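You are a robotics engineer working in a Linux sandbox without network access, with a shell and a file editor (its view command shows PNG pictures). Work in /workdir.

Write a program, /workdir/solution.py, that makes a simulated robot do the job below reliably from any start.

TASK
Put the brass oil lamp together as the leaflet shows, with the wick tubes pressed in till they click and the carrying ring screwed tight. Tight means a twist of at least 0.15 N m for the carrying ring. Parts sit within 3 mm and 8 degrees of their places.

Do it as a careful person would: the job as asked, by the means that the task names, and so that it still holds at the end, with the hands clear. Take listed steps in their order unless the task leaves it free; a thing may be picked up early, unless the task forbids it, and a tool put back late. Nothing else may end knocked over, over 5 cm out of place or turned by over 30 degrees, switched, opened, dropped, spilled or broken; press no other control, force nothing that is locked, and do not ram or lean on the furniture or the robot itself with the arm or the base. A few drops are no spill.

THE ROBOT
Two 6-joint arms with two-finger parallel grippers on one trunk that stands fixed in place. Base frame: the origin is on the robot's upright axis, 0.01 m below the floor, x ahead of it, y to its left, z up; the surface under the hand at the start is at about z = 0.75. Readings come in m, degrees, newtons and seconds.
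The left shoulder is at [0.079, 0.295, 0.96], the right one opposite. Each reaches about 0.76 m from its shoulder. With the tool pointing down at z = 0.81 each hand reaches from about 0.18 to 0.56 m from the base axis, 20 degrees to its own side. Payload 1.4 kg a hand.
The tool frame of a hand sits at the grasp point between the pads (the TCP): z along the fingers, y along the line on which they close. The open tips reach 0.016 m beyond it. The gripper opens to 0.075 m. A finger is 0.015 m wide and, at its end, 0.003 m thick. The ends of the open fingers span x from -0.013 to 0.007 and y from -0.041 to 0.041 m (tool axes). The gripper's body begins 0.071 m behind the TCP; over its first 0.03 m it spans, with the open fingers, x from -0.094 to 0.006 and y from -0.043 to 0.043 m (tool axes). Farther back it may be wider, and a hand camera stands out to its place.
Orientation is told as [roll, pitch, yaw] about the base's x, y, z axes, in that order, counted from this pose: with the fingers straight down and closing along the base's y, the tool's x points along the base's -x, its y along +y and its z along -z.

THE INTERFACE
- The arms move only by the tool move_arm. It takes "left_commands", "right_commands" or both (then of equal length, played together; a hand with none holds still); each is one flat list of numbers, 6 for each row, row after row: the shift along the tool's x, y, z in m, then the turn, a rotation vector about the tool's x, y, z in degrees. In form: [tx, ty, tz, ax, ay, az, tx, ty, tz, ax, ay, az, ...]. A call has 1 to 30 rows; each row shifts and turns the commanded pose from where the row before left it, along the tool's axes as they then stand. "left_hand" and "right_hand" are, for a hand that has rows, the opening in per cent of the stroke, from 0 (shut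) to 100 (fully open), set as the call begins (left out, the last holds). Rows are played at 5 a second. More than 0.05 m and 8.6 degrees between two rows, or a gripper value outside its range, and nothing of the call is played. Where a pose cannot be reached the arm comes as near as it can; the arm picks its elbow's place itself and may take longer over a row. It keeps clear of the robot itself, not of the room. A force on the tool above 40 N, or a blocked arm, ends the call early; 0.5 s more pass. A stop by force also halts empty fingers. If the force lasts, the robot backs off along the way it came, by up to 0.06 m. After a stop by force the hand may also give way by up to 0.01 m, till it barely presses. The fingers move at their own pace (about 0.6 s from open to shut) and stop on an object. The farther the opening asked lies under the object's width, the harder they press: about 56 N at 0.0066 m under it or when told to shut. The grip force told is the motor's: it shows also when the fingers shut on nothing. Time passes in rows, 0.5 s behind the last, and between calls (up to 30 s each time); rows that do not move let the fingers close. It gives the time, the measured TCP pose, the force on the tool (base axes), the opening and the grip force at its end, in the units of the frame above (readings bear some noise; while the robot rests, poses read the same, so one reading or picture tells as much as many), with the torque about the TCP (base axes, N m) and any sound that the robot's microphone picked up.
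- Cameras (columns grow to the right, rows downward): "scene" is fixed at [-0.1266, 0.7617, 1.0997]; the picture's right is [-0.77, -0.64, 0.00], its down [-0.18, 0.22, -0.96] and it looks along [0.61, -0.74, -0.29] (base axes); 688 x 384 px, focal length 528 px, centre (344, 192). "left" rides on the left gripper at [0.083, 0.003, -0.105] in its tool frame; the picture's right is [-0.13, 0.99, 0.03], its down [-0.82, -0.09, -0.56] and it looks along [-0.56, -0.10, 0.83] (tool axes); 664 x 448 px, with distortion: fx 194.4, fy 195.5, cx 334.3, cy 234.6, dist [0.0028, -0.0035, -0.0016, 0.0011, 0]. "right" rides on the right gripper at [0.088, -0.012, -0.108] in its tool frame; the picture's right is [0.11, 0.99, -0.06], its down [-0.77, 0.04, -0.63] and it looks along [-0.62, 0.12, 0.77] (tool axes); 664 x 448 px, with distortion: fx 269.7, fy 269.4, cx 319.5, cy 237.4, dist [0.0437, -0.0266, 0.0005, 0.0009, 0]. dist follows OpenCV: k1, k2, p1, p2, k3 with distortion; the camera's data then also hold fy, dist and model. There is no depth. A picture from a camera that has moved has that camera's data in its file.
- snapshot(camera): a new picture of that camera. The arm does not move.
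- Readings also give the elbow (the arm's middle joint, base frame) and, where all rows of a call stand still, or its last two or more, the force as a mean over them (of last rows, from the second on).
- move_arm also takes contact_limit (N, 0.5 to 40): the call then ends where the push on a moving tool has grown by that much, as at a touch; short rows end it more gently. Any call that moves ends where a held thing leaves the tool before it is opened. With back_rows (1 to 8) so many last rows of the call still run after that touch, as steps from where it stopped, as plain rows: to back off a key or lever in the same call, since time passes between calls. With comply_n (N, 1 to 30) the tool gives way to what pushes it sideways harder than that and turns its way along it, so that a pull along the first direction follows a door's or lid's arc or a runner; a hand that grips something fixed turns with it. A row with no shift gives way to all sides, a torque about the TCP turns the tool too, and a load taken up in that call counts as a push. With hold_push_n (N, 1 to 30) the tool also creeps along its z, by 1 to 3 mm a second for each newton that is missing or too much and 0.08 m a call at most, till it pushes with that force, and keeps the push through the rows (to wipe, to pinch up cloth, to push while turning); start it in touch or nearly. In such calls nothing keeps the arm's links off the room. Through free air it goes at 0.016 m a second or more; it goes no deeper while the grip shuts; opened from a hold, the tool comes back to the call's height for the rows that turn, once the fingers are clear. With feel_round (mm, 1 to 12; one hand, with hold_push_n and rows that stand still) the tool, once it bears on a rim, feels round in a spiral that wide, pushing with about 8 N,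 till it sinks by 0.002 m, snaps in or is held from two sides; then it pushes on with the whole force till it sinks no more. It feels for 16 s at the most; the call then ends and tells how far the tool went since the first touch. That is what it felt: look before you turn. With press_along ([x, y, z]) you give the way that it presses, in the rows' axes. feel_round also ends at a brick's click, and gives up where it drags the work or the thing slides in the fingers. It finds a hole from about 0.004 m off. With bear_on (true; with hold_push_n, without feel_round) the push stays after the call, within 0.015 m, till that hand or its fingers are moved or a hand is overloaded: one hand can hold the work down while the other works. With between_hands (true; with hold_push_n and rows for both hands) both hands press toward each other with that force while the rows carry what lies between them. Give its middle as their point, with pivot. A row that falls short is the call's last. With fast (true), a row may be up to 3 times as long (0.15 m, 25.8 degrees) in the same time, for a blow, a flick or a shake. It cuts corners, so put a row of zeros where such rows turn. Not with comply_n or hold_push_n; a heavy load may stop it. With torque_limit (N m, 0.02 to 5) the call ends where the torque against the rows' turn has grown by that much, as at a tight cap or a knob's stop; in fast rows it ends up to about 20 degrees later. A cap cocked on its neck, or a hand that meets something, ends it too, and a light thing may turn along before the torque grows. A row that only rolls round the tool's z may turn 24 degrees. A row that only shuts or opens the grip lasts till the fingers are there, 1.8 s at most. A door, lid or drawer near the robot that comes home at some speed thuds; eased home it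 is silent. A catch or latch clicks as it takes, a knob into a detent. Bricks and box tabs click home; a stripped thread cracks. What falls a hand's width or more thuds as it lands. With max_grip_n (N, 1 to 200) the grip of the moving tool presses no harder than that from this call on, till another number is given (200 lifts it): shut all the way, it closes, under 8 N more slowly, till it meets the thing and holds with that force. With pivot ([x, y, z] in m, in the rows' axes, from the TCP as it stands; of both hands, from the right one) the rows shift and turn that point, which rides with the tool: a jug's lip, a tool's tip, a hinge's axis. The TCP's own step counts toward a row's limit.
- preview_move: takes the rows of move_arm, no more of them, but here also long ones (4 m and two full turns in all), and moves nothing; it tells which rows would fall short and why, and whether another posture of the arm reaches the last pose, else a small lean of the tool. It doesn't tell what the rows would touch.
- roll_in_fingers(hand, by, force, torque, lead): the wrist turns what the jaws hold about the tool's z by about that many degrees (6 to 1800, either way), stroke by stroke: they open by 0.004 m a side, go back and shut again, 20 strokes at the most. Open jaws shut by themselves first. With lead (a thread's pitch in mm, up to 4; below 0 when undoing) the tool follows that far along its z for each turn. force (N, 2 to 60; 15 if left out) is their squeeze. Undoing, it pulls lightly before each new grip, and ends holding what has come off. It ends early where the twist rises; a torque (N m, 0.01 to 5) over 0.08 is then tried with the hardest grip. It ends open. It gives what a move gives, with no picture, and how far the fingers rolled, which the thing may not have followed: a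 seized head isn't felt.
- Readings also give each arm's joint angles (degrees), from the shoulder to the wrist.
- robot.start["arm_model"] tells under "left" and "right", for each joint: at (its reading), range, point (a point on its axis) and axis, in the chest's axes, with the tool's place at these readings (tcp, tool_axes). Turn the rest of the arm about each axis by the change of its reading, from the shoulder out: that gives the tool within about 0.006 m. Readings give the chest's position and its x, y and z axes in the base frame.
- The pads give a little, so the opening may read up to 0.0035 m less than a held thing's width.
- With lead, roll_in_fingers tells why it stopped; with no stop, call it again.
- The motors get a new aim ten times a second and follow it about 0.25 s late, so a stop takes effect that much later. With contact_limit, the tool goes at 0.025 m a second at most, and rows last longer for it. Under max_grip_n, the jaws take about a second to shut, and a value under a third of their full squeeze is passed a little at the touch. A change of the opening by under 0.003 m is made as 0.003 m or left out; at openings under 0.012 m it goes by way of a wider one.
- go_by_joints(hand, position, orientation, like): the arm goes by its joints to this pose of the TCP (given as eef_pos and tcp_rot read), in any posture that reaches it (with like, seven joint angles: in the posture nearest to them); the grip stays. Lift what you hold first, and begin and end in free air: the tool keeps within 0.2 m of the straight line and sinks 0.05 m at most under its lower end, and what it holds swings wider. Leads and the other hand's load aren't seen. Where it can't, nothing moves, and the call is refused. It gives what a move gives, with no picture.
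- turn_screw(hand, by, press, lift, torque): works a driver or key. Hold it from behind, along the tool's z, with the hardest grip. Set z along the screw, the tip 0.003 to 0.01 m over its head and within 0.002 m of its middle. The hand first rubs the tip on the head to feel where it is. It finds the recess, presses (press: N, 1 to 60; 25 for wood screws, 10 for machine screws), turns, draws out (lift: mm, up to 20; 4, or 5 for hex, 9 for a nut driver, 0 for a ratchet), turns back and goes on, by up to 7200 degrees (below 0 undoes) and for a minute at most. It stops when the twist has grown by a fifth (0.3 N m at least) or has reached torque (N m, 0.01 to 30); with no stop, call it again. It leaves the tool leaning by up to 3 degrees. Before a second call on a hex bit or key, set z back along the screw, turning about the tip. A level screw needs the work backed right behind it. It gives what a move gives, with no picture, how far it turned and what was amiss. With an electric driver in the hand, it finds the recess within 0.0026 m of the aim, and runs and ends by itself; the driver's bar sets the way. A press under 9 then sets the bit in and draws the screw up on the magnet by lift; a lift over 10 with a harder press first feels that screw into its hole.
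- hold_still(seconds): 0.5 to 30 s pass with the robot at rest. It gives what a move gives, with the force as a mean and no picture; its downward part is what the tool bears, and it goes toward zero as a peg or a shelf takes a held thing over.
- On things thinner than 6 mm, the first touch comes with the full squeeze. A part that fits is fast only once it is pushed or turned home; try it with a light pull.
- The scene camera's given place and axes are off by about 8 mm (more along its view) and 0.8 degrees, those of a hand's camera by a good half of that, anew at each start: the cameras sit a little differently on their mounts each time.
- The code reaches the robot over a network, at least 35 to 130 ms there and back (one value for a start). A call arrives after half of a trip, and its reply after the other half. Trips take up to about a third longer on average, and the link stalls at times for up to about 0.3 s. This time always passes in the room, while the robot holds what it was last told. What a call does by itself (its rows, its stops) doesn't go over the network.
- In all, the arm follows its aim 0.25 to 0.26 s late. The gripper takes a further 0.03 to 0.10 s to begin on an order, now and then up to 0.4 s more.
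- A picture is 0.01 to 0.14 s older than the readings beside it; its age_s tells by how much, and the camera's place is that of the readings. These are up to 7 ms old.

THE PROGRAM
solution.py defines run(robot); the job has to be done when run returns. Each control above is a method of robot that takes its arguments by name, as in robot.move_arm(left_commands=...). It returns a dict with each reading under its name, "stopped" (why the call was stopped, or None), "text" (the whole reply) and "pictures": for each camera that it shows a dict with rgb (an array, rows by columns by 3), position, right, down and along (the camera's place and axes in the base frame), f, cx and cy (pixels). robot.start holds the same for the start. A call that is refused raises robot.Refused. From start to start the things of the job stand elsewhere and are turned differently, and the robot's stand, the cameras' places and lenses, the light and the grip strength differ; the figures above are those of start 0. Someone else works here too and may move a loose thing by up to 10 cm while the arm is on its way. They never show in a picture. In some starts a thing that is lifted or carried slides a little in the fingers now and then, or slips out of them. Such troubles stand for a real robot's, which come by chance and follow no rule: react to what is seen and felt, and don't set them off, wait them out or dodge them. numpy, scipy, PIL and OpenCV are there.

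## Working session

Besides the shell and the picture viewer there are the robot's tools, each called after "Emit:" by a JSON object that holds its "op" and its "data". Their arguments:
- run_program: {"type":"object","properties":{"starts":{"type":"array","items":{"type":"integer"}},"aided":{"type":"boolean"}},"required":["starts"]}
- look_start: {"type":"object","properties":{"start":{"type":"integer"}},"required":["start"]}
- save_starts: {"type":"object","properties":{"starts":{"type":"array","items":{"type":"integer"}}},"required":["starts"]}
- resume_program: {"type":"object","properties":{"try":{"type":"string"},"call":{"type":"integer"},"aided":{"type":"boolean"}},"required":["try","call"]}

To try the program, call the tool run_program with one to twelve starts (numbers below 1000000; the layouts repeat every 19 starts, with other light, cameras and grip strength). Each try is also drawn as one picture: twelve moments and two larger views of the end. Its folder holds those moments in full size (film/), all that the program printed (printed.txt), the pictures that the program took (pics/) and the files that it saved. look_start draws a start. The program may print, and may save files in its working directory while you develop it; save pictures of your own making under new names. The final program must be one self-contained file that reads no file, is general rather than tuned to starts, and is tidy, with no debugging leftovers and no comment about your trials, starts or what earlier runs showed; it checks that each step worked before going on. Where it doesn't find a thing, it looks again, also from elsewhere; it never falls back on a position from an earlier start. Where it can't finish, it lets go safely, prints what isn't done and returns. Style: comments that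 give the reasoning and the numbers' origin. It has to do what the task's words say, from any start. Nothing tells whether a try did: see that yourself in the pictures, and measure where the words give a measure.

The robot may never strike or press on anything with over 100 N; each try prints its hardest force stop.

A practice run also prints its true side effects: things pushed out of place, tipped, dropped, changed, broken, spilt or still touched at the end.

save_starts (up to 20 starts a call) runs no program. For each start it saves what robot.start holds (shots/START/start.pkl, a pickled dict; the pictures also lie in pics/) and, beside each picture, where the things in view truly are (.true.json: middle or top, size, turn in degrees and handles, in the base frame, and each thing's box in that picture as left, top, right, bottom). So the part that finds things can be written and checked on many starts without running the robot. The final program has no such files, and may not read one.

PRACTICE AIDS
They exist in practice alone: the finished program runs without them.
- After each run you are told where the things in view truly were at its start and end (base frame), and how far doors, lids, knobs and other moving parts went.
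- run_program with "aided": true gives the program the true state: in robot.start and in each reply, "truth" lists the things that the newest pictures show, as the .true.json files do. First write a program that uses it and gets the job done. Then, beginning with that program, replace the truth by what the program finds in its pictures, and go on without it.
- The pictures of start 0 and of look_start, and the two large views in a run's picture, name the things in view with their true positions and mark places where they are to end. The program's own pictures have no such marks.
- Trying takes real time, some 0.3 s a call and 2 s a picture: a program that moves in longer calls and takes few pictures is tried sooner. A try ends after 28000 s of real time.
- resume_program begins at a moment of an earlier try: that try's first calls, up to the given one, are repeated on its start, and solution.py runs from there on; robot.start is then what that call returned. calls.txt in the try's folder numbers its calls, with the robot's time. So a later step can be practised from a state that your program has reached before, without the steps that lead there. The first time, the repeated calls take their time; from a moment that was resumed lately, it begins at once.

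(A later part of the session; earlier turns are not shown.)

```bash
cd /workdir; cat src/40_arm.py src/20_kinematics.py; cat dev/t_body.py
```

```text
# ------------------------------------------------------------------ motion

class Arm(Kinematics):
    """One arm and its hand. Poses are true ones, joint angles are as read.

    A joint is a soft spring with dry friction: it slides only while its aim leads it by
    more than its lag, and sticks otherwise. So joints that are to move get that lead,
    and the others are aimed at where they stand, which leaves them still."""

    STIFFNESS = np.array([80, 80, 80, 10, 10, 10.0])                 # N m / rad
    LAG = np.array([.0075, .005, 0, .011, .0135, .0133])             # rad, unloaded
    LAG_BY_LOAD = np.array([0, .00235, .00325, .006, .010, 0])       # rad / N m
    SAG_BY_LOAD = np.array([0, -.0007, 0, 0, -.014, 0])              # rad / N m
    # Steps finer than a stick-slip jump are made by taps of one row. A tap moves a joint
    # by TAP_GAIN of what it has beyond the lag and TAP_FLOOR.
    TAP_FLOOR = np.array([.010, .016, .012, .011, .007, .006])
    TAP_GAIN = np.array([.4, .75, 1.0, .42, .4, .4])

    def __init__(self, name, rig):
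        super().__init__(name, rig.robot.start)
        self.rig = rig
        self.slack = np.zeros(6)
        self.tap_floor = np.array([self.TAP_FLOOR] * 2)
        self.aim = self.held = self.squeeze = None
        self.read(rig.robot.start)

    def read(self, reply):
        self.q = self.read_joints(reply)
        self.opening = reply[self.name + "_opening"]
        self.force = np.array(reply[self.name + "_ft_force"])
        self.twist = reply[self.name + "_torque"][2]
        if self.held:
            self.held.T = self.tool @ self.held.in_hand

    @property
    def tool(self):
        return self.true_pose(self.q, self.slack)

    def friction(self, q):
        """The middle of each joint's sticking band (as a lead of the aim), and its half width."""
        torque, load = self.gravity(q), self.held.mass * self.load_per_kg(q) if self.held else 0
        return self.SAG_BY_LOAD * torque - load / self.STIFFNESS, self.LAG + self.LAG_BY_LOAD * np.abs(torque + load)

    def load_per_kg(self, q):
        return -9.81 * self.jacobian(q, apply(self.held.in_hand, self.held.shape.middle))[2]

    def weigh(self, goal):
        """Corrects the held part's mass by how far the joints have sagged from where they were sent."""
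        sag = self.load_per_kg(self.q) / self.STIFFNESS
        self.held.mass += sag @ (self.q - self.joints_for(goal)) / (sag @ sag + (0.003 / (0.3 * self.held.mass)) ** 2)

    def anchor(self):
        """Rows add up and their roundings with them; this sets the aim anew, to where the arm is."""
        aim = self.forward(self.q + self.friction(self.q)[0])
        angles = Rotation.from_matrix(aim[:3, :3] @ DOWN).as_euler("xyz", degrees=True)
        try:
            self.rig.call("go_by_joints", hand=self.name, position=aim[:3, 3].tolist(), orientation=angles.tolist())
            self.aim = aim
        except Failed:   # the old aim holds; after a stop, that is the measured pose
            self.aim = self.forward(self.q) if self.aim is None else self.aim

    def play(self, aims, opening=None, **options):
        """Aims the joints at these angles, one row each. Tells whether a torque limit cut it short."""
        if self.aim is None:
            self.anchor()
        rows = []
        for q in aims:
            start, end = self.aim, self.forward(np.clip(q, self.low + 0.005, self.high - 0.005))
            step = step_between(start, end)
            count = int(max(norm(step[:3]) / 0.049, norm(step[3:]) / rad(8.5))) + 1
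            for k in range(count):
                row = inv(self.aim) @ nudged(start, step * (k + 1) / count)
                rows.append(np.r_[row[:3, 3].round(4), deg(rotvec(row[:3, :3])).round(2)])
                self.aim = self.aim @ pose(rows[-1][:3], rot(rad(rows[-1][3:])))
        if opening is not None:
            options[self.name + "_hand"] = float(np.clip(100 * opening / STROKE, 0, 100))
        aim, self.aim = self.aim, None   # unknown, unless all rows are played
        for part in np.array_split(rows, -(-len(rows) // 30)):
            reply = self.rig.call("move_arm", **{self.name + "_commands": part.ravel().tolist()}, **options)
            if reply["stopped"] or "out of reach" in reply["text"]:
                why = reply["stopped"] or "out of reach"
                if "torque grew" in why:
                    return True
                raise Failed(f"the {self.name} arm was stopped: {why}")
        self.aim = aim
        if self.held and self.opening < 0.0008:
            raise Failed(f"the {self.held.kind} has slipped from the fingers")
        return False

    def follow(self, path, rest=1, **options):
        """Takes the joints along a path, one row for each of its points."""
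        path = np.vstack([self.q, path])
        moves = np.ptp(path, axis=0) > 0.003   # less than that is under the least jump
        way, aims = np.zeros(6), []
        for before, q in zip(path, path[1:]):
            way = np.where(np.abs(q - before) > 1e-5, np.sign(q - before), way) * moves
            self.slack = np.clip(self.slack + (q - before) * moves / self.errors[3], -1, 1)
            middle, lag = self.friction(q)
            aims.append(np.where(moves, q, self.q) + middle + way * lag)
        return self.play(aims + aims[-1:] * rest, **options)

    def close(self, squeeze, opening=0.0):
        """Closes the fingers, and waits till they stand."""
        self.squeeze = squeeze
        for _ in range(5):
            before = self.opening
            self.follow([self.q], 2, opening=opening, max_grip_n=squeeze)
            if before - self.opening < MM:
                return

    def sweep(self, start, goal):
        """The path that is straight in the joints, in rows of 0.045 m and 8 degrees at most."""
        marks = [self.forward(start + (goal - start) * t) for t in np.linspace(0, 1, 5)]
        steps = np.array([step_between(a, b) for a, b in zip(marks, marks[1:])])
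        count = int(4 * max(norm(steps[:, :3], axis=1).max() / 0.045, norm(steps[:, 3:], axis=1).max() / rad(8))) + 1
        shares = np.cumsum(np.r_[0.5, np.ones(count - 1), 0.5, 0.2])
        return start + np.outer(shares / shares[-1], goal - start)

    def line(self, goal, pace=0.012):
        """The joints' path for a straight move at about pace (m a row); None if out of reach."""
        start = self.true_pose(self.q)
        step = step_between(start, goal)
        count = int(max(norm(step[:3]), 0.2 * norm(step[3:])) / pace) + 2
        path = self.joints_for(nudged(start, np.outer(1 - np.linspace(1, 0, count + 1)[1:] ** 1.4, step)))
        return path if self.leeway(path).min() > rad(1) else None

    def glide(self, goal, pace=0.012, **options):
        path = self.line(goal, pace)
        if path is None:
            raise Failed(f"a straight move is out of the {self.name} arm's reach")
        return self.follow(path, **options)

    def tap(self, steps):
        """Moves joints by a few thousandths of a radian, and learns how hard to tap them."""
        before, way = self.q, np.sign(steps)
        middle, lag = self.friction(before)
        at = (np.int32(way > 0), np.arange(6))
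        wide = np.abs(steps) > 0.014
        rest = before + middle + wide * (steps + way * lag)
        extra = np.abs(steps) / self.TAP_GAIN
        self.play([before + middle, np.where(wide, rest, rest + way * (lag + self.tap_floor[at] + extra)), rest])
        moved = (self.q - before) * way
        lesson = np.where(moved < 4e-4, np.minimum(extra, 0.004), 0.35 * (extra - moved / self.TAP_GAIN))
        self.tap_floor[at] = np.clip(self.tap_floor[at] + lesson * np.abs(way) * ~wide,
                                     self.TAP_FLOOR - 0.02, self.TAP_FLOOR + 0.03)
        self.slack = np.clip(self.slack + way * np.maximum(moved, 0) / self.errors[3], -1, 1)

    def push(self, point, force):
        """Presses with a force (N) at a point of the tool that already bears on something, and eases
        off. Each joint is led by just what its spring needs, so the push has no sideways part."""
        torque = self.jacobian(self.q + self.errors[0], point)[:3].T @ force
        middle, lag = self.friction(self.q)
        lead = torque / self.STIFFNESS + lag * np.tanh(torque / 2)
        self.play(self.q + middle + np.outer(np.r_[np.linspace(0.1, 1, 8), 1, 1, 1, np.linspace(0.8, 0, 5)], lead))

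    def trim(self, point, goal, across, along=0.0015, tries=10):
        """Brings a point of the tool to a goal, within a level and an upright tolerance.

        The wrist's joints have the shortest levers and do what they can, the shoulder
        the rest. Tells whether it got there."""
        self.tap_floor += 0.5 * (self.TAP_FLOOR - self.tap_floor)   # the lessons hold nearby only
        weight = np.array([1, 1, (across / along) ** 2])
        for attempt in range(tries + 1):
            miss = goal - apply(self.tool, point)
            if norm(miss[:2]) <= across and abs(miss[2]) <= along:
                return True
            J = self.jacobian(self.q + self.errors[0], point)[:3]
            for joints in ((0, 0, 0, 1, 1, 0), (0, 1, 0, 1, 1, 0)):
                A = J * joints
                steps = np.linalg.solve(A.T * weight @ A + 0.02 ** 2 * np.eye(6), A.T * weight @ miss)
                if weight @ (miss - J @ steps) ** 2 < (0.8 * across) ** 2:
                    break
            steps[np.abs(steps) * norm(J, axis=0) < 0.5 * min(across, along)] = 0
            if attempt == tries or not steps.any():
                return False
            self.tap(steps * min(1, 0.06 / np.abs(steps).max()))


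class Rig:
    """The robot: both arms, their cameras and the microphone."""

    def __init__(self, robot):
        self.robot = robot
        self.arms = [Arm(name, self) for name in ("left", "right")]
        self.landmarks = None
        self.heard = set()

    def call(self, control, **arguments):
        try:
            reply = getattr(self.robot, control)(**arguments)
        except self.robot.Refused as refusal:
            raise Failed(f"{control} was refused: {refusal}") from refusal
        for arm in self.arms:
            arm.read(reply)
        self.heard.update(re.findall("[a-z]+", str(reply.get("heard") or "")))
        return reply

    def other(self, arm):
        return self.arms[arm is self.arms[0]]

    def look(self, arm):
        picture = self.robot.snapshot(camera=arm.name)["pictures"][arm.name]
        view = View(picture, arm, arm.q, arm.slack, arm.opening)
        if self.landmarks:
            other = self.other(arm)
            view.hiders = hand_solids(other.tool, other.opening) + [(CAMERA, other.tool), (STAND, np.eye(4))]
            self.landmarks.locate(view)
            view.classify()
        return view
# -------------------------------------------------------------- kinematics

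DOWN = np.diag([-1.0, 1.0, -1.0])   # the tool's axes at orientation [0, 0, 0]
MOVING = [0, 1, 3, 4, 5, 6]         # the third of the seven joints is locked
STROKE = 0.075
PARK = rad([-38, -5, 97, 78, 90, 0])   # high and to the arm's own side
JOINT_COST = np.array([1, 1, 0.8, 0.5, 0.5, 0.4])

# How the true arm differs from its readings: (usual value, spread) in rad, m
# and N m. The calibration finds this robot's own values.
ERRORS = {
    "zero": ([0] * 6, [.005, .006, .006, .06, .05, .06]),                   # each joint's
    "mount": ([0] * 6, [.004] * 3 + [.006] * 3),                            # the camera's
    "flex": ([0, .0007, .0003, .0053, .0125, 0], [0, .0002, .0005, .001, .002, 0]),
    "play": ([.0028, .001, .0005, .0008, .0015, .0012], [.0003] + [.0002] * 5),
    "flop": ([0, .002, 0, .0018, .0007, 0], [0, 0, 0, .0003, .0003, 0]),    # play taken up by weight
    "base": ([0] * 6, [.01] * 3 + [.012] * 3),                              # the whole arm's
}
ERROR_MEAN, ERROR_SPREAD = (np.array([e[k] for e in ERRORS.values()], float) for k in (0, 1))


def hand_pose(place, toward, lean, roll=0.0):
    """Fingers leaning from straight down toward an azimuth, the camera behind and below."""
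    return pose(place) @ spin(Z, toward) @ spin(-Y, lean) @ pose(R=DOWN) @ spin(Z, roll)


class Kinematics:
    """One arm's geometry, as read and as it truly is. Lengths are those of its arm_model."""

    UPPER, FORE, CRANK, WRIST, TOOL, ASIDE = 0.264, 0.245, 0.06, 0.074, 0.1663, 0.044
    FLANGE = np.array([[0, 0, 1.0], [0, 1, 0], [-1, 0, 0]])

    def __init__(self, name, start):
        model = start["arm_model"][name]
        self.name = name
        self.sign = np.sign(model["axis"][0][2])
        self.root = np.r_[model["point"][0][:2], 0] + np.round(start["chest position"], 3)
        self.low, self.high = rad(model["range"])[MOVING].T
        self.errors = ERROR_MEAN.copy()
        self.level = np.eye(4)   # from the calibration's frame to one whose z is square to the table
        self.mount = inv(self.read_pose(start)) @ picture_pose(start["pictures"][name])

    def read_pose(self, reply):
        R = Rotation.from_euler("xyz", reply[self.name + "_tcp_rot"], degrees=True).as_matrix()
        return pose(reply[self.name + "_eef_pos"], R @ DOWN)

    def read_joints(self, reply):
        """The joint readings (told to 0.1 degrees) sharpened by the tool's (to 0.1 mm)."""
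        q = rad(reply[self.name + "_joint angles"])[MOVING]
        weight = 1 / np.repeat([1e-4, 7e-4], 3) ** 2
        J = self.jacobian(q)
        miss = step_between(self.forward(q), self.read_pose(reply))
        return q + np.linalg.solve(J.T * weight @ J + np.eye(6) / 5.5e-4 ** 2, J.T @ (weight * miss))

    def chain(self, q):
        """A point on each joint's axis, these axes, and the tool's pose."""
        s = self.sign
        local = np.array([s * Z, Y, Y, Y, -s * Z, s * X])
        links = spin(local, q - np.array([0, 0, 1, 0, 1, 0]) * np.pi / 2)
        links[..., :3, 3] = [self.root, 0.02 * X, self.UPPER * Z, (self.FORE, 0, self.CRANK), self.WRIST * X, 0 * X]
        for k in range(1, 6):
            links[..., k, :, :] = links[..., k - 1, :, :] @ links[..., k, :, :]
        tool = links[..., 5, :, :] @ pose((self.TOOL, 0, -self.ASIDE), self.FLANGE)
        return links[..., :3, 3], (links[..., :3, :3] @ local[..., None])[..., 0], tool

    def forward(self, q):
        return self.chain(q)[2]

    def jacobian(self, q, point=(0, 0, 0)):
        """How a point of the tool shifts, and the tool turns, with each joint."""
        points, axes, T = self.chain(q)
        return np.swapaxes(np.concatenate([cross(axes, apply(T, [point]) - points), axes], -1), -1, -2)

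    def inverse(self, T):
        """Joint angles (elbow up) of a faultless arm for a pose; NaN beyond its length."""
        s = self.sign
        wrist = apply(T, (-self.ASIDE, 0, -self.TOOL)) - self.root
        turn = azimuth(wrist)
        T = spin(Z, -turn) @ T
        dip, side = np.arctan2(-T[..., 2, 2], T[..., 0, 2]), np.arcsin(np.clip(T[..., 1, 2], -1, 1))
        out = norm(wrist[..., :2], axis=-1) - 0.02 - self.WRIST * np.cos(dip)
        up = wrist[..., 2] + self.WRIST * np.sin(dip)
        fore = np.hypot(self.FORE, self.CRANK)
        c = (out ** 2 + up ** 2 - self.UPPER ** 2 - fore ** 2) / (2 * self.UPPER * fore)
        bend = np.arccos(np.where(np.abs(c) <= 1, c, np.nan))
        q2 = np.arctan2(out, up) - np.arctan2(fore * np.sin(bend), self.UPPER + fore * c)
        q3 = bend + np.arctan2(self.CRANK, self.FORE)
        roll = spin(Z, -side) @ spin(Y, -dip) @ T
        return np.stack([s * turn, q2, q3, dip - q2 - q3 + np.pi / 2, np.pi / 2 - s * side,
                         s * np.arctan2(roll[..., 2, 1], roll[..., 1, 1])], -1)

    def gravity(self, q):
        """The joints' torques from the links' weights (kg, typical of an arm of this size)."""
        points, axes, T = self.chain(q)
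        masses = np.array([1.47, 0.98, 0.47, 0.4, 0.6])
        ends = np.concatenate([points[..., 2:5, :], points[..., 4:, :] + 0.1 * T[..., None, :3, 2]], -2)
        centres = points[..., 1:, :] + np.c_[[.5, .5, .8, .35, .75]] * (ends - points[..., 1:, :])
        levers = cross(axes[..., None, :], centres[..., None, :, :] - points[..., None, :])[..., 2]
        return -9.81 * np.triu(levers, -1) @ masses

    def by_base(self, q):
        """How the whole arm's error shows in the joints: to first order, and 0.14 rad at most."""
        J = self.jacobian(q)
        motion = np.zeros(J.shape) + np.eye(6)
        motion[..., :3, 3:] = cross(self.forward(q)[..., None, :3, 3] - (0.4, 0, 0.9), np.eye(3))
        Jt = np.swapaxes(J, -1, -2)
        effect = np.linalg.solve(Jt @ J + 1e-6 * np.eye(6), Jt @ motion)
        return effect / np.maximum(1, np.abs(effect @ self.errors[5]).max(-1) / 0.14)[..., None, None]

    def offsets(self, q, slack=0.0):
        """True joint angles less the readings q. slack (-1 to 1) is each gear's place in its play."""
        zero, _, flex, play, flop, base = self.errors
        torque = self.gravity(q)
        return zero + flex * torque + flop * np.tanh(torque / 0.02) - play * slack + self.by_base(q) @ base

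    def true_pose(self, q, slack=0.0):
        return self.level @ self.forward(q + self.offsets(q, slack))

    def camera_mount(self):
        return nudged(self.mount, self.errors[1])

    def camera_model(self, q, slack, extra=0.0):
        """The camera's true pose, and its derivatives by the errors and by extra joint offsets."""
        true, mount, torque = q + self.offsets(q, slack) + extra, self.camera_mount(), self.gravity(q)
        tool, J = self.level @ self.forward(true), self.jacobian(true, mount[:3, 3])
        by_errors = np.hstack([J, np.kron(np.eye(2), tool[:3, :3]), J * torque, -J * slack,
                               J * np.tanh(torque / 0.02), J @ self.by_base(q)])
        return tool @ mount, by_errors, J

    def joints_for(self, T, rounds=6):
        """The readings at which the tool is truly at T; NaN beyond the arm's length."""
        q = true = self.inverse(inv(self.level) @ T)
        for _ in range(rounds):
            q = true - self.offsets(np.nan_to_num(q, nan=1.0))
        return q

    def leeway(self, q):
        """How far the joints are from their ends. The elbow's end is taken well short of
        straight (14 degrees), where the arm would lose its way."""
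        spare = np.minimum(q - np.maximum(self.low, [-9, -9, rad(26), -9, -9, -9]), self.high - q)
        return np.nan_to_num(spare.min(-1), nan=-1.0)

    def balls(self, q, hand):
        """Centres and radii of the hand's balls, and of some more that fill the links."""
        points, axes, T = self.chain(q + self.offsets(q))
        shoulder, elbow, fore, wrist = (points[..., k:k + 1, :] for k in (1, 2, 3, 4))
        crank = elbow + self.CRANK * unit(self.CRANK * (fore - elbow) + self.FORE * cross(fore - elbow, axes[..., 2:3, :]))
        links = [shoulder + np.linspace(0.7, 1, 3)[:, None] * (elbow - shoulder),
                 crank + np.linspace(0.15, 1, 6)[:, None] * (fore - crank), wrist - 0.055 * self.sign * axes[..., 4:5, :]]
        centres = np.concatenate([apply(T, hand[:, :3])] + links, -2)
        return apply(self.level, centres), np.r_[hand[:, 3], np.full(10, 0.047)]
from rect import *
for run in sorted(glob.glob('/workdir/runs/03[789]_*')+glob.glob('/workdir/runs/04[1-9]_*')):
    if not os.path.exists(run+'/log.txt'): continue
    t=open(run+'/log.txt').read()
    if 'would meet' not in t and 'leant' not in t: continue
    j=load(run+'/ck_stock.pkl')[1]
    for n,name,k,r in replies(run+'/replies.pkl'):
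        for key,v in r.items():
            if key!='text' and ('would meet' in str(v) and 'out of reach' in key or 'leant' in key):
                arm=j.arms['right' in key]
                for a in j.arms: a.held=None; a.read(r)
                hand=hand_balls(arm.opening); c,rr=arm.balls(arm.q,hand)
                S=STAND.surface+(0.015,0,0.012); d,i=cKDTree(S).query(c); d-=rr; b=d.argmin()
                o=j.rig.other(arm); c2,r2=o.balls(o.q,hand_balls(o.opening)); D=norm(c[:,None]-c2,axis=2)-rr[:,None]-r2; u,w=np.unravel_index(D.argmin(),D.shape)
                read=apply(arm.forward(arm.q)@inv(arm.tool),c[b])
                print(run[-11:],n,key[:22],'|',str(v)[-62:-12],deg(arm.q).round(),'stand',round(d[b]*1e3),(hand[b]/MM).round() if b<len(hand) else b-len(hand),c[b].round(3),'read-true',((read-c[b])/MM).round(),'other',round(D.min()*1e3),u-len(hand),w-len(hand))
```

```bash
cd /workdir; sed -n 120,261p src/55_search.py; cat src/27_parts.py
```

```text
def distinctness(outlines):
    """The like for edges of any colour, as of steel, or of brass before brass."""
    contrast = np.concatenate([outline.contrast for outline in outlines])
    return contrast.sum() / (len(contrast) + 5)


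def brassiness(view, points):
    """How far a view shows brass (up to 1) or bare table (down to -1) at each set of points."""
    pixels = view.project(points)
    signs = (np.float32(view.colour[..., 3]) - view.bare) / 255 * ~view.own_hand(4)
    return np.mean(view.inside(pixels) * sample(signs, pixels), -1)


def presence(views, part, parts):
    """The share of brass in those pixels where this part alone would show it; 0.6 if there are none."""
    brass, area = 0.6 * 20, 20
    for view in views:
        own = ndimage.binary_erosion(view.shadow([(part.shape, part.T)]))
        own &= ~view.shadow([(p.shape, p.T) for p in parts if p is not part], 2) & ~view.own_hand(3)
        brass, area = brass + view.colour[own, 3].sum() / 255, area + own.sum()
    return brass / area


def whiteness(views, point):
    """How clearly (0 to 1) a point shows as a wick does: twice as bright as the table, and not yellow."""
    colours = np.array([sample(v.rgb, v.project([point]))[0] / v.arm.table_colour for v in views])
    _, g, b = np.log(colours + 0.05).T
    return np.mean(np.sort(np.clip(np.minimum(b - 0.15, 0.3 - g + b) / 0.2, 0, 1))[len(views) // 3:])


def rated(guesses, views, others, tilt):
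    """Fits the guesses, which may tilt by about so much. Returns pairs of merit and guess, the best first."""
    pairs = []
    for guess in guesses:
        play = freedom(0.003, 0.003, tilt, 0.2, 0.03 * (guess.kind == "foot"))
        merit = likeness(fit(views, [([guess], play)], others, 0.005)[0][0]) - 0.35 * tilt   # freedom flatters a fit
        if guess.kind == "tube":
            merit += 0.2 * whiteness(views, guess.at(0, 0, 30.5)) - 0.05
        if not any(norm(guess.middle - other.middle) < 0.011 for other in others):
            pairs.append((merit, guess))
    return sorted(pairs, key=lambda pair: -pair[0])


def end_for_end(tube):
    """A tube turned about its collar. Its outline fits fairly well that way, too."""
    return Thing("tube", tube.T @ pose(0.029 * tube.scale * Z) @ spin(X, np.pi), tube.scale)


def distinct(guesses):
    """Leaves out the guesses that are turned almost like an earlier one."""
    kept = []
    for guess in guesses:
        twins = (guess.T @ spin(Z, compass(FOLD.get(guess.kind, 36))))[:, :3, :3]
        if all(norm(twins - other.T[:3, :3], axis=(1, 2)).min() * guess.shape.radius > 0.014 for other in kept):
            kept.append(guess)
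    return kept


def find_part(views, evidence, kinds, known, scale, floor, fallen, least):
    """The best match for one of these kinds in the brass that is left; None if none is good.
    The kinds in fallen may lie in any way at all."""
    evidence.explain(known)
    rests = [(kind, tilt) for kind in kinds for tilt in RESTS[kind][:None if kind in (*fallen, "cap") else 1]]
    ranked = sorted([(merit, guess, (kind, tilt)) for kind, tilt in rests
                     for merit, guess in evidence.candidates(kind, scale, tilt, floor, kind in (*fallen, *PERCHED))],
                    key=lambda entry: -entry[0])
    best, found = least, None
    for _ in range(4):
        if not ranked or best > least + 0.2:
            break
        place, radius = ranked[0][1].middle, min(ranked[0][1].shape.radius, 0.03)
        here = [entry for entry in ranked if norm(entry[1].middle - place) < radius]
        ranked = [entry for entry in ranked if norm(entry[1].middle - place) >= radius]
        resting = [guess for rest in rests for guess in distinct([g for _, g, r in here if r == rest][:30])[:3]]
        nearest = best_views(views, place, 6)
        pairs = rated(resting, nearest, known, 0.01)
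        pairs += rated([end_for_end(guess) for _, guess in pairs if guess.kind == "tube"][:2], nearest, known, 0.01)
        leaning = [copy.copy(guess) for _, guess in pairs if guess.kind in fallen][:3]
        for kind in set(kinds) & set(fallen):
            leaning += distinct(evidence.tumbled(kind, scale, place))[:4]
        pairs += rated(leaning, nearest, known, 0.2)
        log('    guesses', place.round(3), ' '.join('%s%d%s %.2f' % (g.kind[0], deg(np.arccos(g.T[2, 2] * .99999)), '~' * (g in leaning), m) for m, g in sorted(pairs, key=lambda p: -p[0])[:8]))
        best, found = max([(best, found)] + pairs, key=lambda pair: pair[0])
    if found:   #dev
        found.score = best   #dev
    return found


def dish_floor(dish, points):
    """The height of the dish's inside under points in its frame."""
    return np.interp(norm(points[..., :2], axis=-1) / MM / dish.scale, *DISH_FLOOR) * MM * dish.scale


def blotches(view, dish):
    """What a view shows that a round, empty dish would not, in four layers: darkness against the
    dish to both sides, the two parts of the slope of edges, and where these can be told at all."""
    inside = view.shadow([(dish.shape, dish.T)], 1)
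    free = ~(view.shadow([(Solid(dish.shape.lumps[1:]), dish.T)], 1) | view.own_hand(3))
    spots = apply(inv(dish.T), view.at_height(np.argwhere(inside)[:, ::-1], dish.at(0, 0, 14)[2]))
    rays = spots - apply(inv(dish.T), view.place)
    for _ in range(8):
        floor = dish_floor(dish, unit(spots * (1, 1, 0)) * np.clip(norm(spots[:, :2], axis=1), 0.015, 0.045)[:, None])
        spots += 0.5 * rays * ((floor - spots[:, 2]) / rays[:, 2])[:, None]
    tones = cv2.GaussianBlur(np.float32(view.rgb), (0, 0), 0.8)
    turns = spin(Z, np.outer(np.linspace(-1, 1, 25), np.minimum(0.024 / norm(spots[:, :2], axis=1), 1.1)))
    around = sample(free * np.log(tones[..., 1] + 4), view.project((dish.T @ turns @ pose(spots))[..., :3, 3]))
    dark = view.colour[..., 3] / 255
    dark[inside] = np.clip((np.minimum(around[1:12], around[13:24]).max(0) - around[12] - 0.02) / 0.15, 0, 1)
    dark = cv2.morphologyEx(dark * free, cv2.MORPH_CLOSE, np.ones((5, 5)))   # over a cap's gleam
    slope = np.stack([cv2.Sobel(tones, -1, dx, 1 - dx, scale=1 / 8) for dx in (1, 0)], -1)
    slope = np.take_along_axis(slope, norm(slope, axis=3).argmax(2)[..., None, None], 2)[:, :, 0]
    layers = np.dstack([dark, slope / np.hypot(norm(slope, axis=2, keepdims=True), 3), free])
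    return np.float32(layers * free[..., None])


def search_dish(views, dish, kind, others):
    """Tries every way for a part to rest in the dish; returns the best merit with its thing."""
    shape, maps, found = shape_of(kind, dish.scale), [blotches(view, dish) for view in views], []
    spots = grid(*[np.arange(-48, 48.1, 1.5)] * 2, [0]) * MM
    spots = spots[np.abs(norm(spots, axis=1) - 0.031) < 0.017]
    for toward, tilt in [(0, 0), *grid(compass(8), [0.25]), *grid(compass(24), rad([57, 72, 87]))]:
        T = spin(Z, toward) @ spin(X, tilt) @ pose(-shape.middle)
        points = spots[:, None] + apply(T, thinned(shape.surface, 0.004))
        poses = dish.T @ shifted(T, spots + np.outer((dish_floor(dish, points) - points[..., 2]).max(1), Z))
        for other in others:
            poses = poses[norm(apply(poses, shape.middle) - other.middle, axis=1) > 0.021]
        core = apply(poses, picked(shape.layer(-1.5 * MM), 30))
        cover = sum(sample(layers, view.project(core)).mean(1) for view, layers in zip(views, maps))
        cover = cover[:, 0] / (cover[:, 3] + 0.5)
        poses, cover = poses[np.argsort(cover)[-150:]], np.sort(cover)[-150:]
        edge = 0
        for view, layers in zip(views, maps):
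            eye = apply(inv(dish.T @ T), view.place)
            points, along, outward, rim = shape.edges(eye, 0.002)
            rim &= np.isinf(shape.first_hit(eye, points + 0.1 * MM * outward))
            pixels = view.project(apply(poses, points[rim]))
            tangent = unit(view.project(apply(poses, points[rim] + MM * along[rim])) - pixels)
            slope = sample(layers, pixels)[..., 1:3]
            edge += (np.abs((slope[..., ::-1] * (1, -1) * tangent).sum(2)) - np.abs((slope * tangent).sum(2))).mean(1)
        merit = 0.3 * cover + edge / len(views)
        found.append((merit.max(), Thing(kind, poses[np.argmax(merit)], dish.scale)))
    return max(found, key=lambda pair: pair[0])
# ------------------------------------------------------------------- parts
# Shapes in mm, measured in close-up pictures. Each stands on z = 0 as it does in the lamp.

def bore(radius, top):
    """A hole's mouth, as a plug that stands just proud so that its rim counts as an edge."""
    return lathed(radius, top - 2, radius, top + 0.03)


def piped(*stations):
    """Lumps of a bent bar in the x-z plane, from triples of x, z and radius."""
    ball = unit(np.delete(grid(*[(-1, 0, 1)] * 3), 13, 0)) * 1.04
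    ends = [MM * (r * ball + (x, 0, z)) for x, z, r in np.reshape(stations, (-1, 3))]
    return [np.vstack(pair) for pair in zip(ends, ends[1:])]


def sector(*profile):
    """A sixteenth of a ring whose section is given by pairs of radius and height."""
    return MM * np.array([r * heading(side * np.pi / 16) + z * Z for r, z in np.reshape(profile, (-1, 2)) for side in (-1, 1)])


def repeated(lumps, count):
    return [apply(spin(Z, angle), lump) for angle in compass(count) for lump in lumps]


ROD_TOP, SPOUT, SPOUT_TOP, ARM_END, ARM_END_TOP = 204.8, 61.5, 31.2, 94.2, 17.3
DISH_FLOOR = (10, 10.5, 21, 39, 46, 49, 50), (19.5, 3, 3, 7, 13.7, 13.7, 0)   # radii, and heights there
SHIELD_PLATE = [(x * side, y, z) for x, z in ((9, 17), (22.5, 30), (24.7, 35), (24.7, 55.5), (23, 58), (0.7, 71))
                for side in (-1, 1) for y in (-1.1, 1.1)]
LUMPS = {
    "foot": [lathed(68.5, 0, 69, 4, 60, 7.5), lathed(59.5, 6.6, 57.6, 12.8, 48.6, 15.2, 16.8, 21),
             lathed(16.7, 21, 14.9, 27.2), lathed(3.8, 26, 3.8, 186, 3.5, 202, 2.8, ROD_TOP)],
    "baluster": [lathed(13.8, 0, 13.7, 2.5, 9.2, 5.2), lathed(9, 5.2, 16.2, 12.4, 17.1, 15.7, 16.3, 23.3, 9, 35.3),
                 lathed(8.8, 32, 9.3, 38.6), lathed(9.2, 38.5, 12.8, 41.4, 12.8, 45), bore(4.1, 45)],
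    "dish": [lathed(20.8, 0, 37, 4.4, 44.4, 7.7, 49, 13.7), lathed(10.4, 3, 10.4, 19.5), bore(4, 19.5)],
    "hollow dish": [lathed(20.8, 0, 24, 3), lathed(10.4, 3, 10.4, 19.5)]
    + repeated([sector(20.8, 0, 20.8, 3, 41, 6, 39, 8), sector(41, 6, 39, 8, 46, 13.7, 49, 13.7)], 16),
    "ball": [lathed(9.8, 0, 9.8, 21.5), lathed(9.8, 2, 13.9, 6.3, 13.9, 15.4, 10.5, 19.5), bore(4, 21.5)],
    "font": [lathed(16, 0, 24.9, 7.4, 28.1, 15.2, 28, 26.5, 21.9, 33), lathed(21.7, 31, 21.7, 37.1), bore(4, 37.1)]
    + repeated(piped(26, 12.7, 6.3, 45, 10.2, 5.4, 59, 16.2, 5)
               + [lump + SPOUT * MM * X for lump in (lathed(6, 12.2, 9, 18.2, 9, SPOUT_TOP), bore(4.8, SPOUT_TOP))], 4),
    "lid": [lathed(23.3, 0, 23.5, 2.4, 15.1, 7.6), lathed(16, 7, 14.3, 9.7, 8.8, 11.9),
            lathed(8.8, 10, 8.8, 21.5), bore(4, 21.5)],
    "tube": [lathed(3.7, 0, 4.6, 1.6, 4.6, 11), lathed(8, 9.5, 8, 19.4), lathed(3.5, 18, 3.5, 28.2),
             lathed(2.6, 27, 2.6, 32.2)],
    "cap": [lathed(7.5, 0, 7.5, 13.9, 2.2, 23), lathed(2.2, 22.8, 3.3, 25.2, 2.5, 26.6, 0.7, 27.6)],
    "arm": [lathed(9.8, 24.3, 9.8, 42.1), bore(4, 42.1)]
    + repeated(piped(9, 30.3, 2.7, 37, 31.8, 2.7, 58, 20.8, 2.7, 72, 10.3, 2.7, 78, 8.8, 2.7, 88, 8.8, 2.7)
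               + [block((ARM_END - w, ARM_END + w), (-w, w), zs) for w, zs in
                  ((7, (0, ARM_END_TOP)), (3.8, (15, ARM_END_TOP + 0.03)))], 2),
    "shield": [np.array(SHIELD_PLATE) * MM, block((-9, 9), (-5.4, 5.4), (13, 17)),
               block((-3.4, 3.4), (-3.4, 3.4), (0, 14))],
    "ring": [lathed(9.6, 0, 9.6, 3.8, 7.5, 6.8), lathed(7.5, 6.8, 8.9, 13.6, 4.8, 21.3)]
    + piped([(15.5 * np.sin(a), 34.9 - 15.5 * np.cos(a), 3.2) for a in np.linspace(0, 2 * np.pi, 17)]),
}
BRASS_UP_TO = {"foot": 0.027, "tube": 0.027}   # in m; above are the steel rod and the wick
# In kg, from the shapes' volumes of brass. The foot has 1.8 kg, of which the hand takes up only half.
MASS = {"foot": .9, "baluster": .23, "dish": .22, "ball": .09, "font": .36, "lid": .09, "tube": .025, "cap": .018,
        "arm": .12, "shield": .05, "ring": .06}


@functools.cache
def shape_of(kind, scale):
    return Solid([lump * scale for lump in LUMPS[kind]])


class Thing:
    """One part of the lamp and where it is believed to be."""

    def __init__(self, kind, T, scale):
        self.kind, self.T, self.scale = kind, T, scale
        self.mass = MASS[kind] * scale ** 3
        # Once it is taken: its pose in the tool's frame, where it was, and the arm's posture just above that.
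        self.in_hand = self.home = self.lifted = None

    @property
    def shape(self):
        return shape_of(self.kind, self.scale)

    @property
    def body(self):
        """The shape as it hides and hinders; for its outline the dish counts as filled."""
        return shape_of("hollow dish" if self.kind == "dish" else self.kind, self.scale)

    @property
    def middle(self):
        return apply(self.T, self.shape.middle)

    def at(self, x, y, z):
        """Where a point of its shape (mm) is."""
        return apply(self.T, np.array([x, y, z]) * MM * self.scale)

    @property
    def surface(self):
        return apply(self.T, self.body.surface)

    @property
    def core(self):
        """Some points just inside its brass."""
        points = self.shape.layer(-1.5 * MM)
        return apply(self.T, picked(points[points[:, 2] < BRASS_UP_TO.get(self.kind, 1)], 160))

    @property
    def lowest(self):
        return apply(self.T, self.shape.corners)[:, 2].min()
```

```bash
cd /workdir/dev; timeout 300 python t_body.py 2>&1 | tail -20; ls ../runs/041_start43 | head -50; ls ../runs/041_start43/film; grep -n "SETBACK\|RETRY\|leant\|would meet" ../runs/041_start43/log.txt | cut -c1-330 | head -40
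```

```text
/039_start7 616 left hand out of reach | rm would meet the other arm; short by 0.011 m and  [ 86. -28. 115.  61. 132.  35.] stand 66 0 [0.05  0.365 1.12 ] read-true [-3. -4. -7.] other 29 -151 6
/039_start7 618 left hand out of reach | rm would meet the other arm; short by 0.009 m and  [ 87. -28. 115.  61. 132.  36.] stand 66 0 [0.051 0.365 1.121] read-true [-3. -4. -7.] other 30 -151 6
/039_start7 620 left hand out of reach | rm would meet the other arm; short by 0.023 m and  [ 63.   5.  53.  85. 110.  82.] stand 82 0 [0.076 0.262 1.141] read-true [-0. -8. -5.] other 1 -160 4
/039_start7 621 left hand out of reach | rm would meet the other arm; short by 0.022 m and  [ 63.   5.  53.  85. 109.  83.] stand 82 0 [0.075 0.263 1.141] read-true [-0. -8. -5.] other 2 -160 4
/039_start7 625 left hand out of reach | would meet the robot's body; short by 0.008 m and  [ 98. -16. 135.  38. 144.  23.] stand 49 [  4. -39.  14.   2.] [0.148 0.047 0.922] read-true [-12.  -9.   5.] other 38 -107 4
/039_start7 631 left hand out of reach | rm would meet the other arm; short by 0.007 m and  [ 49.  -3.  65.  81.  92. 102.] stand 83 0 [0.067 0.287 1.142] read-true [ 2. -6. -5.] other 2 -160 4
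/039_start7 632 left hand out of reach | rm would meet the other arm; short by 0.005 m and  [ 85. -30. 103.  65. 131.  78.] stand 65 0 [0.048 0.372 1.116] read-true [-3. -7. -5.] other 22 -100 4
/039_start7 634 left hand out of reach | rm would meet the other arm; short by 0.009 m and  [ 85. -31. 103.  65. 132.  77.] stand 65 0 [0.047 0.372 1.116] read-true [-3. -7. -5.] other 21 -100 4
/039_start7 635 right hand out of reac | arm would meet the other arm; short by 0.02 m and  [ 62.  61.  46.  65.  93. -41.] stand 71 0 [ 0.148 -0.139  1.039] read-true [  9.  -6. -11.] other 22 4 -100
041_start43 244 right hand out of reac | would meet the robot's body; short by 0.018 m and  [100. -15. 112.  87. 137.  56.] stand 74 0 [ 0.06  -0.323  1.133] read-true [-4. -4. -7.] other 41 -107 5
041_start43 313 right hand out of reac | would meet the robot's body; short by 0.007 m and  [109. -17. 109.  87. 144.  77.] stand 73 0 [ 0.065 -0.328  1.132] read-true [-4. -3. -9.] other 52 -162 6
041_start43 313 the right forearm lean |  [109. -17. 109.  87. 144.  77.] stand 73 0 [ 0.065 -0.328  1.132] read-true [-4. -3. -9.] other 52 -162 6
041_start43 314 the right forearm lean |  [109. -17. 109.  86. 144.  77.] stand 73 0 [ 0.065 -0.328  1.132] read-true [-4. -3. -9.] other 51 -162 6
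041_start43 318 left hand out of reach | arm would meet the other arm; short by 0.01 m and  [ 68.  40. 107. -33.  96.   3.] stand 28 [  88.    0. -121.   17.] [ 0.226 -0.087  0.812] read-true [-3. -8.  9.] other 33 7 -108
041_start43 325 left hand out of reach | would meet the robot's body; short by 0.005 m and  [ 68.  50. 118. -73.  97.   1.] stand -21 8 [ 0.188 -0.009  0.897] read-true [-7. -1.  6.] other 238 -45 -160
041_start43 332 left hand out of reach | would meet the robot's body; short by 0.008 m and  [ 67.  51. 115. -76.  98.   3.] stand -17 8 [ 0.2   -0.013  0.894] read-true [-7. -1.  6.] other 232 -45 -160
041_start43 338 left hand out of reach | would meet the robot's body; short by 0.008 m and  [ 67.  51. 116. -76.  97.   1.] stand -18 8 [ 0.196 -0.014  0.897] read-true [-7. -1.  6.] other 229 -45 -160
041_start43 344 left hand out of reach | would meet the robot's body; short by 0.004 m and  [ 66.  51. 116. -76.  96.   2.] stand -17 8 [ 0.201 -0.009  0.894] read-true [-7. -1.  6.] other 236 -45 -160
041_start43 350 left hand out of reach | would meet the robot's body; short by 0.004 m and  [ 68.  50. 118. -75.  98.   4.] stand -22 8 [ 0.189 -0.008  0.895] read-true [-7. -1.  6.] other 238 -45 -160
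041_start43 356 left hand out of reach | would meet the robot's body; short by 0.005 m and  [ 69.  50. 118. -76.  97.   3.] stand -24 8 [ 0.185 -0.009  0.895] read-true [-7. -1.  6.] other 235 -45 -160
calls.txt
ck_01.pkl
ck_cal.pkl
ck_setback1.pkl
ck_setback2.pkl
ck_setback3.pkl
ck_setback4.pkl
ck_setback5.pkl
ck_setback6.pkl
ck_setback7.pkl
ck_stock.pkl
d_0068_survey.pkl
d_0213_m_baluster.pkl
d_0216_m_baluster.pkl
d_0225_m_baluster.pkl
d_0256_m_baluster.pkl
d_0259_m_baluster.pkl
d_0268_m_baluster.pkl
d_0271_m_baluster.pkl
d_0279_m_baluster.pkl
d_0282_m_baluster.pkl
d_0291_m_baluster.pkl
film
film.png
log.txt
pics
printed.txt
replies.pkl
show_0157_foot.png
show_0163_foot.png
show_0192_baluster.png
show_0198_baluster.png
show_0213_baluster.png
show_0216_baluster.png
show_0225_baluster.png
show_0256_baluster.png
show_0259_baluster.png
show_0268_baluster.png
show_0271_baluster.png
show_0279_baluster.png
show_0282_baluster.png
show_0291_baluster.png
solution.py
00_0s.png
01_27s.png
02_59s.png
03_82s.png
04_108s.png
05_154s.png
06_213s.png
07_275s.png
08_339s.png
09_425s.png
10_559s.png
11_673s.png
86:226 400s RETRY the baluster has jammed
87:244 435s     move_arm {'right hand out of reach, approached as far as the arm can': "row 22 (row 22: the arm would meet the robot's body; short by 0.018 m and 5.0 degrees)"}
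108:294 498s RETRY a straight move is out of the left arm's reach
109:313 536s     move_arm {'right hand out of reach, approached as far as the arm can': "row 9 (row 9: the arm would meet the robot's body; short by 0.007 m and 1.0 degrees)", 'the right forearm leant on something, up to 4 N': ''}
110:314 537s     go_by_joints {'the right forearm leant on something, up to 5 N': ''}
111:316 542s RETRY the baluster cannot be put in as it is held
112:318 544s     move_arm {'left hand out of reach, approached as far as the arm can': 'row 1 (row 1: the arm would meet the other arm; short by 0.01 m and 1.0 degrees)'}
113:318 544s SETBACK the baluster is not put in 
115:325 558s     move_arm {'left hand out of reach, approached as far as the arm can': "row 19 (row 19: the arm would meet the robot's body; short by 0.005 m and 0.0 degrees)"}
116:325 558s SETBACK the left arm was stopped: out of reach 
118:332 579s     move_arm {'left hand out of reach, approached as far as the arm can': "row 10 (row 10: the arm would meet the robot's body; short by 0.008 m and 1.0 degrees)"}
119:332 579s SETBACK the left arm was stopped: out of reach 
121:338 606s     move_arm {'left hand out of reach, approached as far as the arm can': "row 20 (row 20: the arm would meet the robot's body; short by 0.008 m and 1.0 degrees)"}
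122:338 606s SETBACK the left arm was stopped: out of reach 
124:344 626s     move_arm {'left hand out of reach, approached as far as the arm can': "row 14 (row 14: the arm would meet the robot's body; short by 0.004 m and 0.0 degrees)"}
125:344 626s SETBACK the left arm was stopped: out of reach 
127:350 643s     move_arm {'left hand out of reach, approached as far as the arm can': "row 9 (row 9: the arm would meet the robot's body; short by 0.004 m and 0.0 degrees)"}
128:350 643s SETBACK the left arm was stopped: out of reach 
130:356 670s     move_arm {'left hand out of reach, approached as far as the arm can': "row 17 (row 17: the arm would meet the robot's body; short by 0.005 m and 0.0 degrees)"}
131:356 670s SETBACK the left arm was stopped: out of reach 
```

View /workdir/runs/041_start43/film.png

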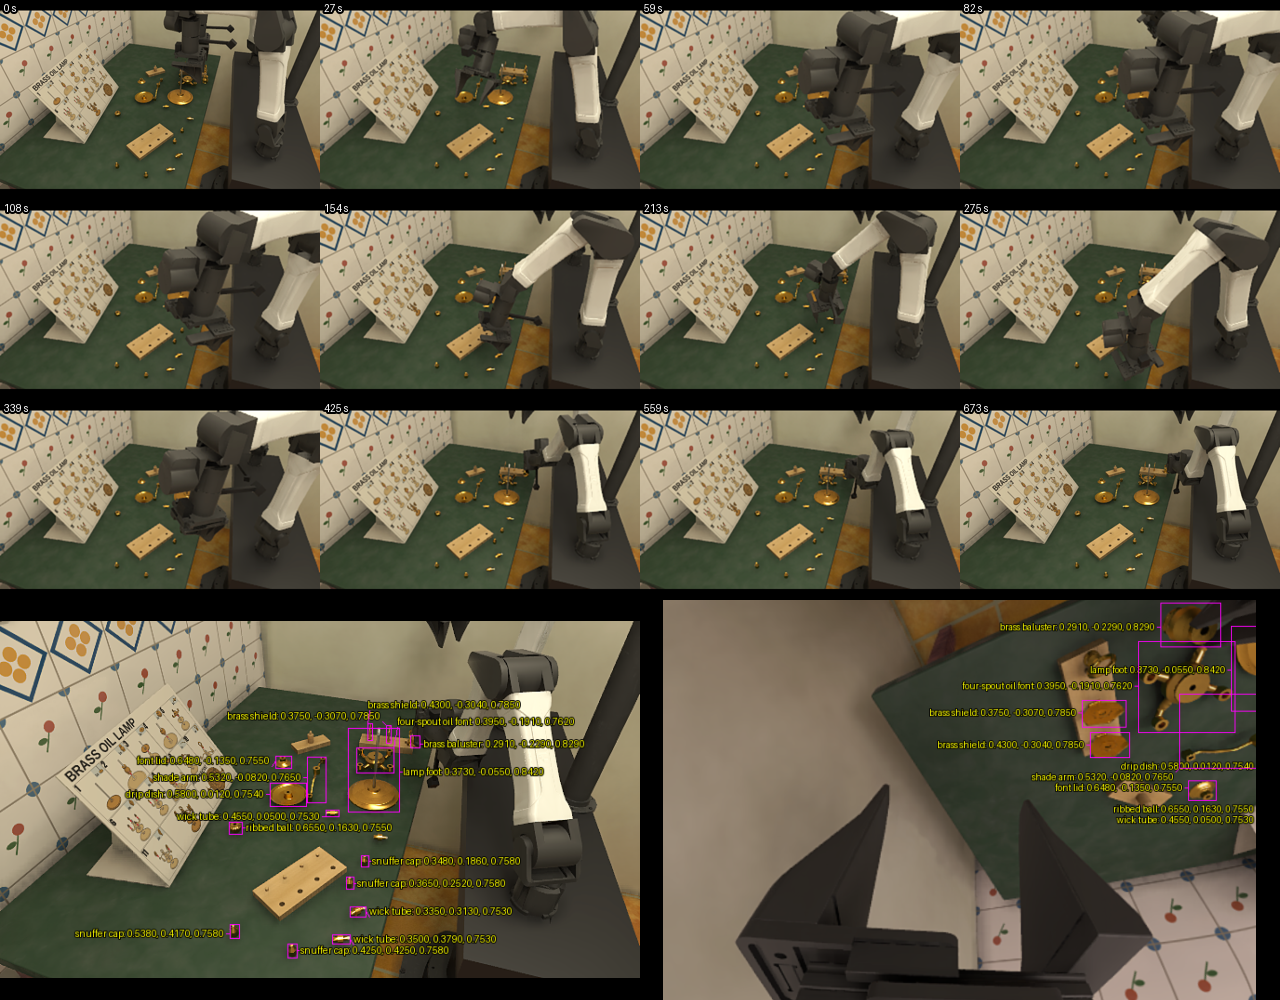

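```bash
cd /workdir; sed -n 52,116p runs/041_start43/log.txt | cut -c1-230
```

```text
131 234s found cap [0.535 0.416 0.752] 0.44 z -6.8
131 234s    densest 1.2
140 249s     guesses [0.423 0.425 0.755] c0 0.44 c89 0.15 c89 0.11 c89 0.09 t90 0.05 t90 0.03 t89 0.03 t90 0.02
140 249s     guesses [0.42  0.422 0.77 ] c0 0.18
140 249s     guesses [0.416 0.437 0.759] c90 0.04
140 249s     guesses [0.423 0.408 0.754] c90 -0.02 c89 -0.02
140 249s found cap [0.422 0.424 0.753] 0.44 z -5.5
140 249s    densest 1.2
149 263s     guesses [0.352 0.379 0.749] t89 0.59 t89 0.59 t89 0.29 c89 0.28 c90 0.26 c89 0.24 c0 0.21 b0 0.14
149 263s found tube [0.348 0.379 0.749] 0.59 z -4.7
149 263s level [-0.0299 -0.5088] [-1.5 -2.7  0.3 -1.  -0.3  0.7 -0.2 -0.2  0.1  0.9  0.2  0.9  1.2 -0.1 -0.5]
149 263s checkpoint stock rss 465 115 cpu 29 06:11
149 263s spot [ 0.37   -0.06    0.7452] 0.7197794312145955 [0.475, 0.392]
157 287s refit foot [-0.7  0.2  0.3] [0.56 0.95]
157 287s plan foot [ 0.402 -0.049  0.842] 0 ('left', 0.09, (0, 0, 105), 64, array([ 0.37 , -0.06 ,  0.745]), 0)
163 301s refit foot [-0.3  0.1 -0.7] [0.56 0.95 0.21]
166 305s   arrived [-0.4 -0.2  1.1] [ -1.4  -0.  -40.3]
168 308s   closed 0.007 [ -1.3  -1.7   1.4 -13.5 -22.5   9.7]
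169 311s   slid [  9.   3.   3.  -4. -18.  36.] [  4.2  -3.3 -10. ]
170 313s   slid [  2.   2.   3.  -0. -12.  32.] [ 3.7 -0.4 -8.2]
186 338s foot [ 0.37   -0.0557  0.7454] [-0.0016 -0.0018  1.    ] 0.942 0.942
186 338s checkpoint 01 rss 465 117 cpu 43 06:12
192 348s refit baluster [-0.4  0.1 -0.9] [0.41 0.62]
192 348s plan baluster [ 0.295 -0.224  0.764] 0 ('left', 0.01, (0, 0, 43), 60, array([ 0.37 , -0.056,  0.771]), 0)
198 365s refit baluster [ 0.2 -0.1 -0.1] [0.4  0.63 0.43]
203 372s   arrived [ 0.6 -0.4  1.7] [ -2.6   0.8 -40.7]
205 374s   closed 0.0243 [  0.2  -1.1   2.3 -37.7 -20.8   6.7]
208 380s mass 0.16586427690314973
213 385s measure [ -0.    0.2  -0.7  -3.  -13.4  -2.8] lamp [-0.4  0.1 -0.1 -2.2] [0.67 0.53] [0.73 0.44]
216 387s measure [ 0.1  0.2 -0.2  4.4  2.2 -3.2] lamp [-0.1 -0.   0.5 -2.7] [0.66 0.5 ] [0.7  0.42]
222 395s trimmed [-0.2  0.1  3.1 13.6 -8.   3.8]
223 397s entered [ 1.9 -1.1 -2.7 17.2 -4.1  5.1] [-1.6  1.8  0.4]
225 397s measure [ 0.3  0.8  0.2  2.6  9.  -2.2] lamp [-0.2 -0.5  0.   0.1] [0.69 0.55] [0.73 0.49]
226 400s lowered 0.1266 [ 14.1 -14.6  34.2 -87.  -77.3   3.8] [1.  1.1 4.1] 0.0237
226 400s RETRY the baluster has jammed
244 435s     move_arm {'right hand out of reach, approached as far as the arm can': "row 22 (row 22: the arm would meet the robot's body; short by 0.018 m and 5.0 degrees)"}
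251 450s mass 0.1424721339315191
256 455s   sought in hand 0.35 0.52 [ -8.   8.   2. 274. 306.   4.]
256 455s measure [-10.1   8.6   2.6 262.4 259.2   4.2] lamp [ 0.3  0.4 -0.7 -3.9] [0.7  0.54] [0.78 0.46]
259 460s measure [-0.   0.1  0.1  1.  -1.  -0.8] lamp [ 0.1 -0.4 -0.3  0.7] [0.57 0.54] [0.73 0.52]
265 468s trimmed [ -0.2  -0.5   2.1  -3.   -1.6 -15.1]
266 470s entered [  0.5  -2.6  -2.1  -3.9  -1.9 -17.5] [-2.   1.8  1.6]
268 470s measure [-0.5 -0.6  0.7 -0.2  0.2 -1.3] lamp [ 0.5  0.6 -0.2  2. ] [0.59 0.54] [0.74 0.48]
268 470s missed [ -0.4  -3.9  -1.2  -4.2  -1.7 -18.8] [-2.   1.8  1.6]
271 472s measure [-0.7 -0.2 -0.7  2.8  0.7  0.9] lamp [ 0.1 -0.  -0.3  0.3] [0.57 0.47] [0.71 0.54]
276 478s trimmed [-0.3 -0.1  3.4 -0.9 -4.1  3.5]
277 480s entered [ 0.1 -0.1 -3.1  8.2  3.6  2. ] [-1.8  1.2  0.6]
279 480s measure [ 0.3 -0.   0.8  3.5  5.4 -0.4] lamp [-0.6 -0.2 -0.2  0.4] [0.59 0.49] [0.73 0.55]
279 480s missed [ 1.   0.1 -2.1 11.6  9.   1.6] [-1.8  1.2  0.6]
282 482s measure [ 0.1  0.2 -0.5 -6.6 -3.8  0.1] lamp [-0.1 -0.3 -0.1  0.1] [0.56 0.54] [0.73 0.52]
288 490s trimmed [-1.  -0.4  1.3 -2.1 -0.1 -6.1]
289 491s entered [ -1.3   0.1 -10.4  16.8  15.7  -7.4] [ 0.   1.  -0.6]
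291 491s measure [  0.8  -0.   -0.3  -7.7 -15.3   0. ] lamp [-0.3  0.3 -0.1  0.1] [0.57 0.46] [0.7  0.49]
292 494s lowered 0.1266 [ 0.2  0.4 -1.8  8.6  3.9  1.3] [-0.4  0.2  1.1] 0.0237
293 496s lowered 0.095 [ 0.4  0.3  1.   3.4  0.3 -1. ] [ 0.9 -0.9  0.1] 0.0237
294 498s lowered 0.0633 [ 1.2  0.9 -0.1  6.6  2.8  0.6] [ 0.4 -0.8  0.4] 0.0237
294 498s RETRY a straight move is out of the left arm's reach
313 536s     move_arm {'right hand out of reach, approached as far as the arm can': "row 9 (row 9: the arm would meet the robot's body; short by 0.007 m and 1.0 degrees)", 'the right forearm leant on something, up to 4 N': ''}
314 537s     go_by_joints {'the right forearm leant on something, up to 5 N': ''}
316 542s RETRY the baluster cannot be put in as it is held
318 544s     move_arm {'left hand out of reach, approached as far as the arm can': 'row 1 (row 1: the arm would meet the other arm; short by 0.01 m and 1.0 degrees)'}
318 544s SETBACK the baluster is not put in 
318 544s checkpoint setback1 rss 465 117 cpu 55 06:16
325 558s     move_arm {'left hand out of reach, approached as far as the arm can': "row 19 (row 19: the arm would meet the robot's body; short by 0.005 m and 0.0 degrees)"}
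325 558s SETBACK the left arm was stopped: out of reach 
```

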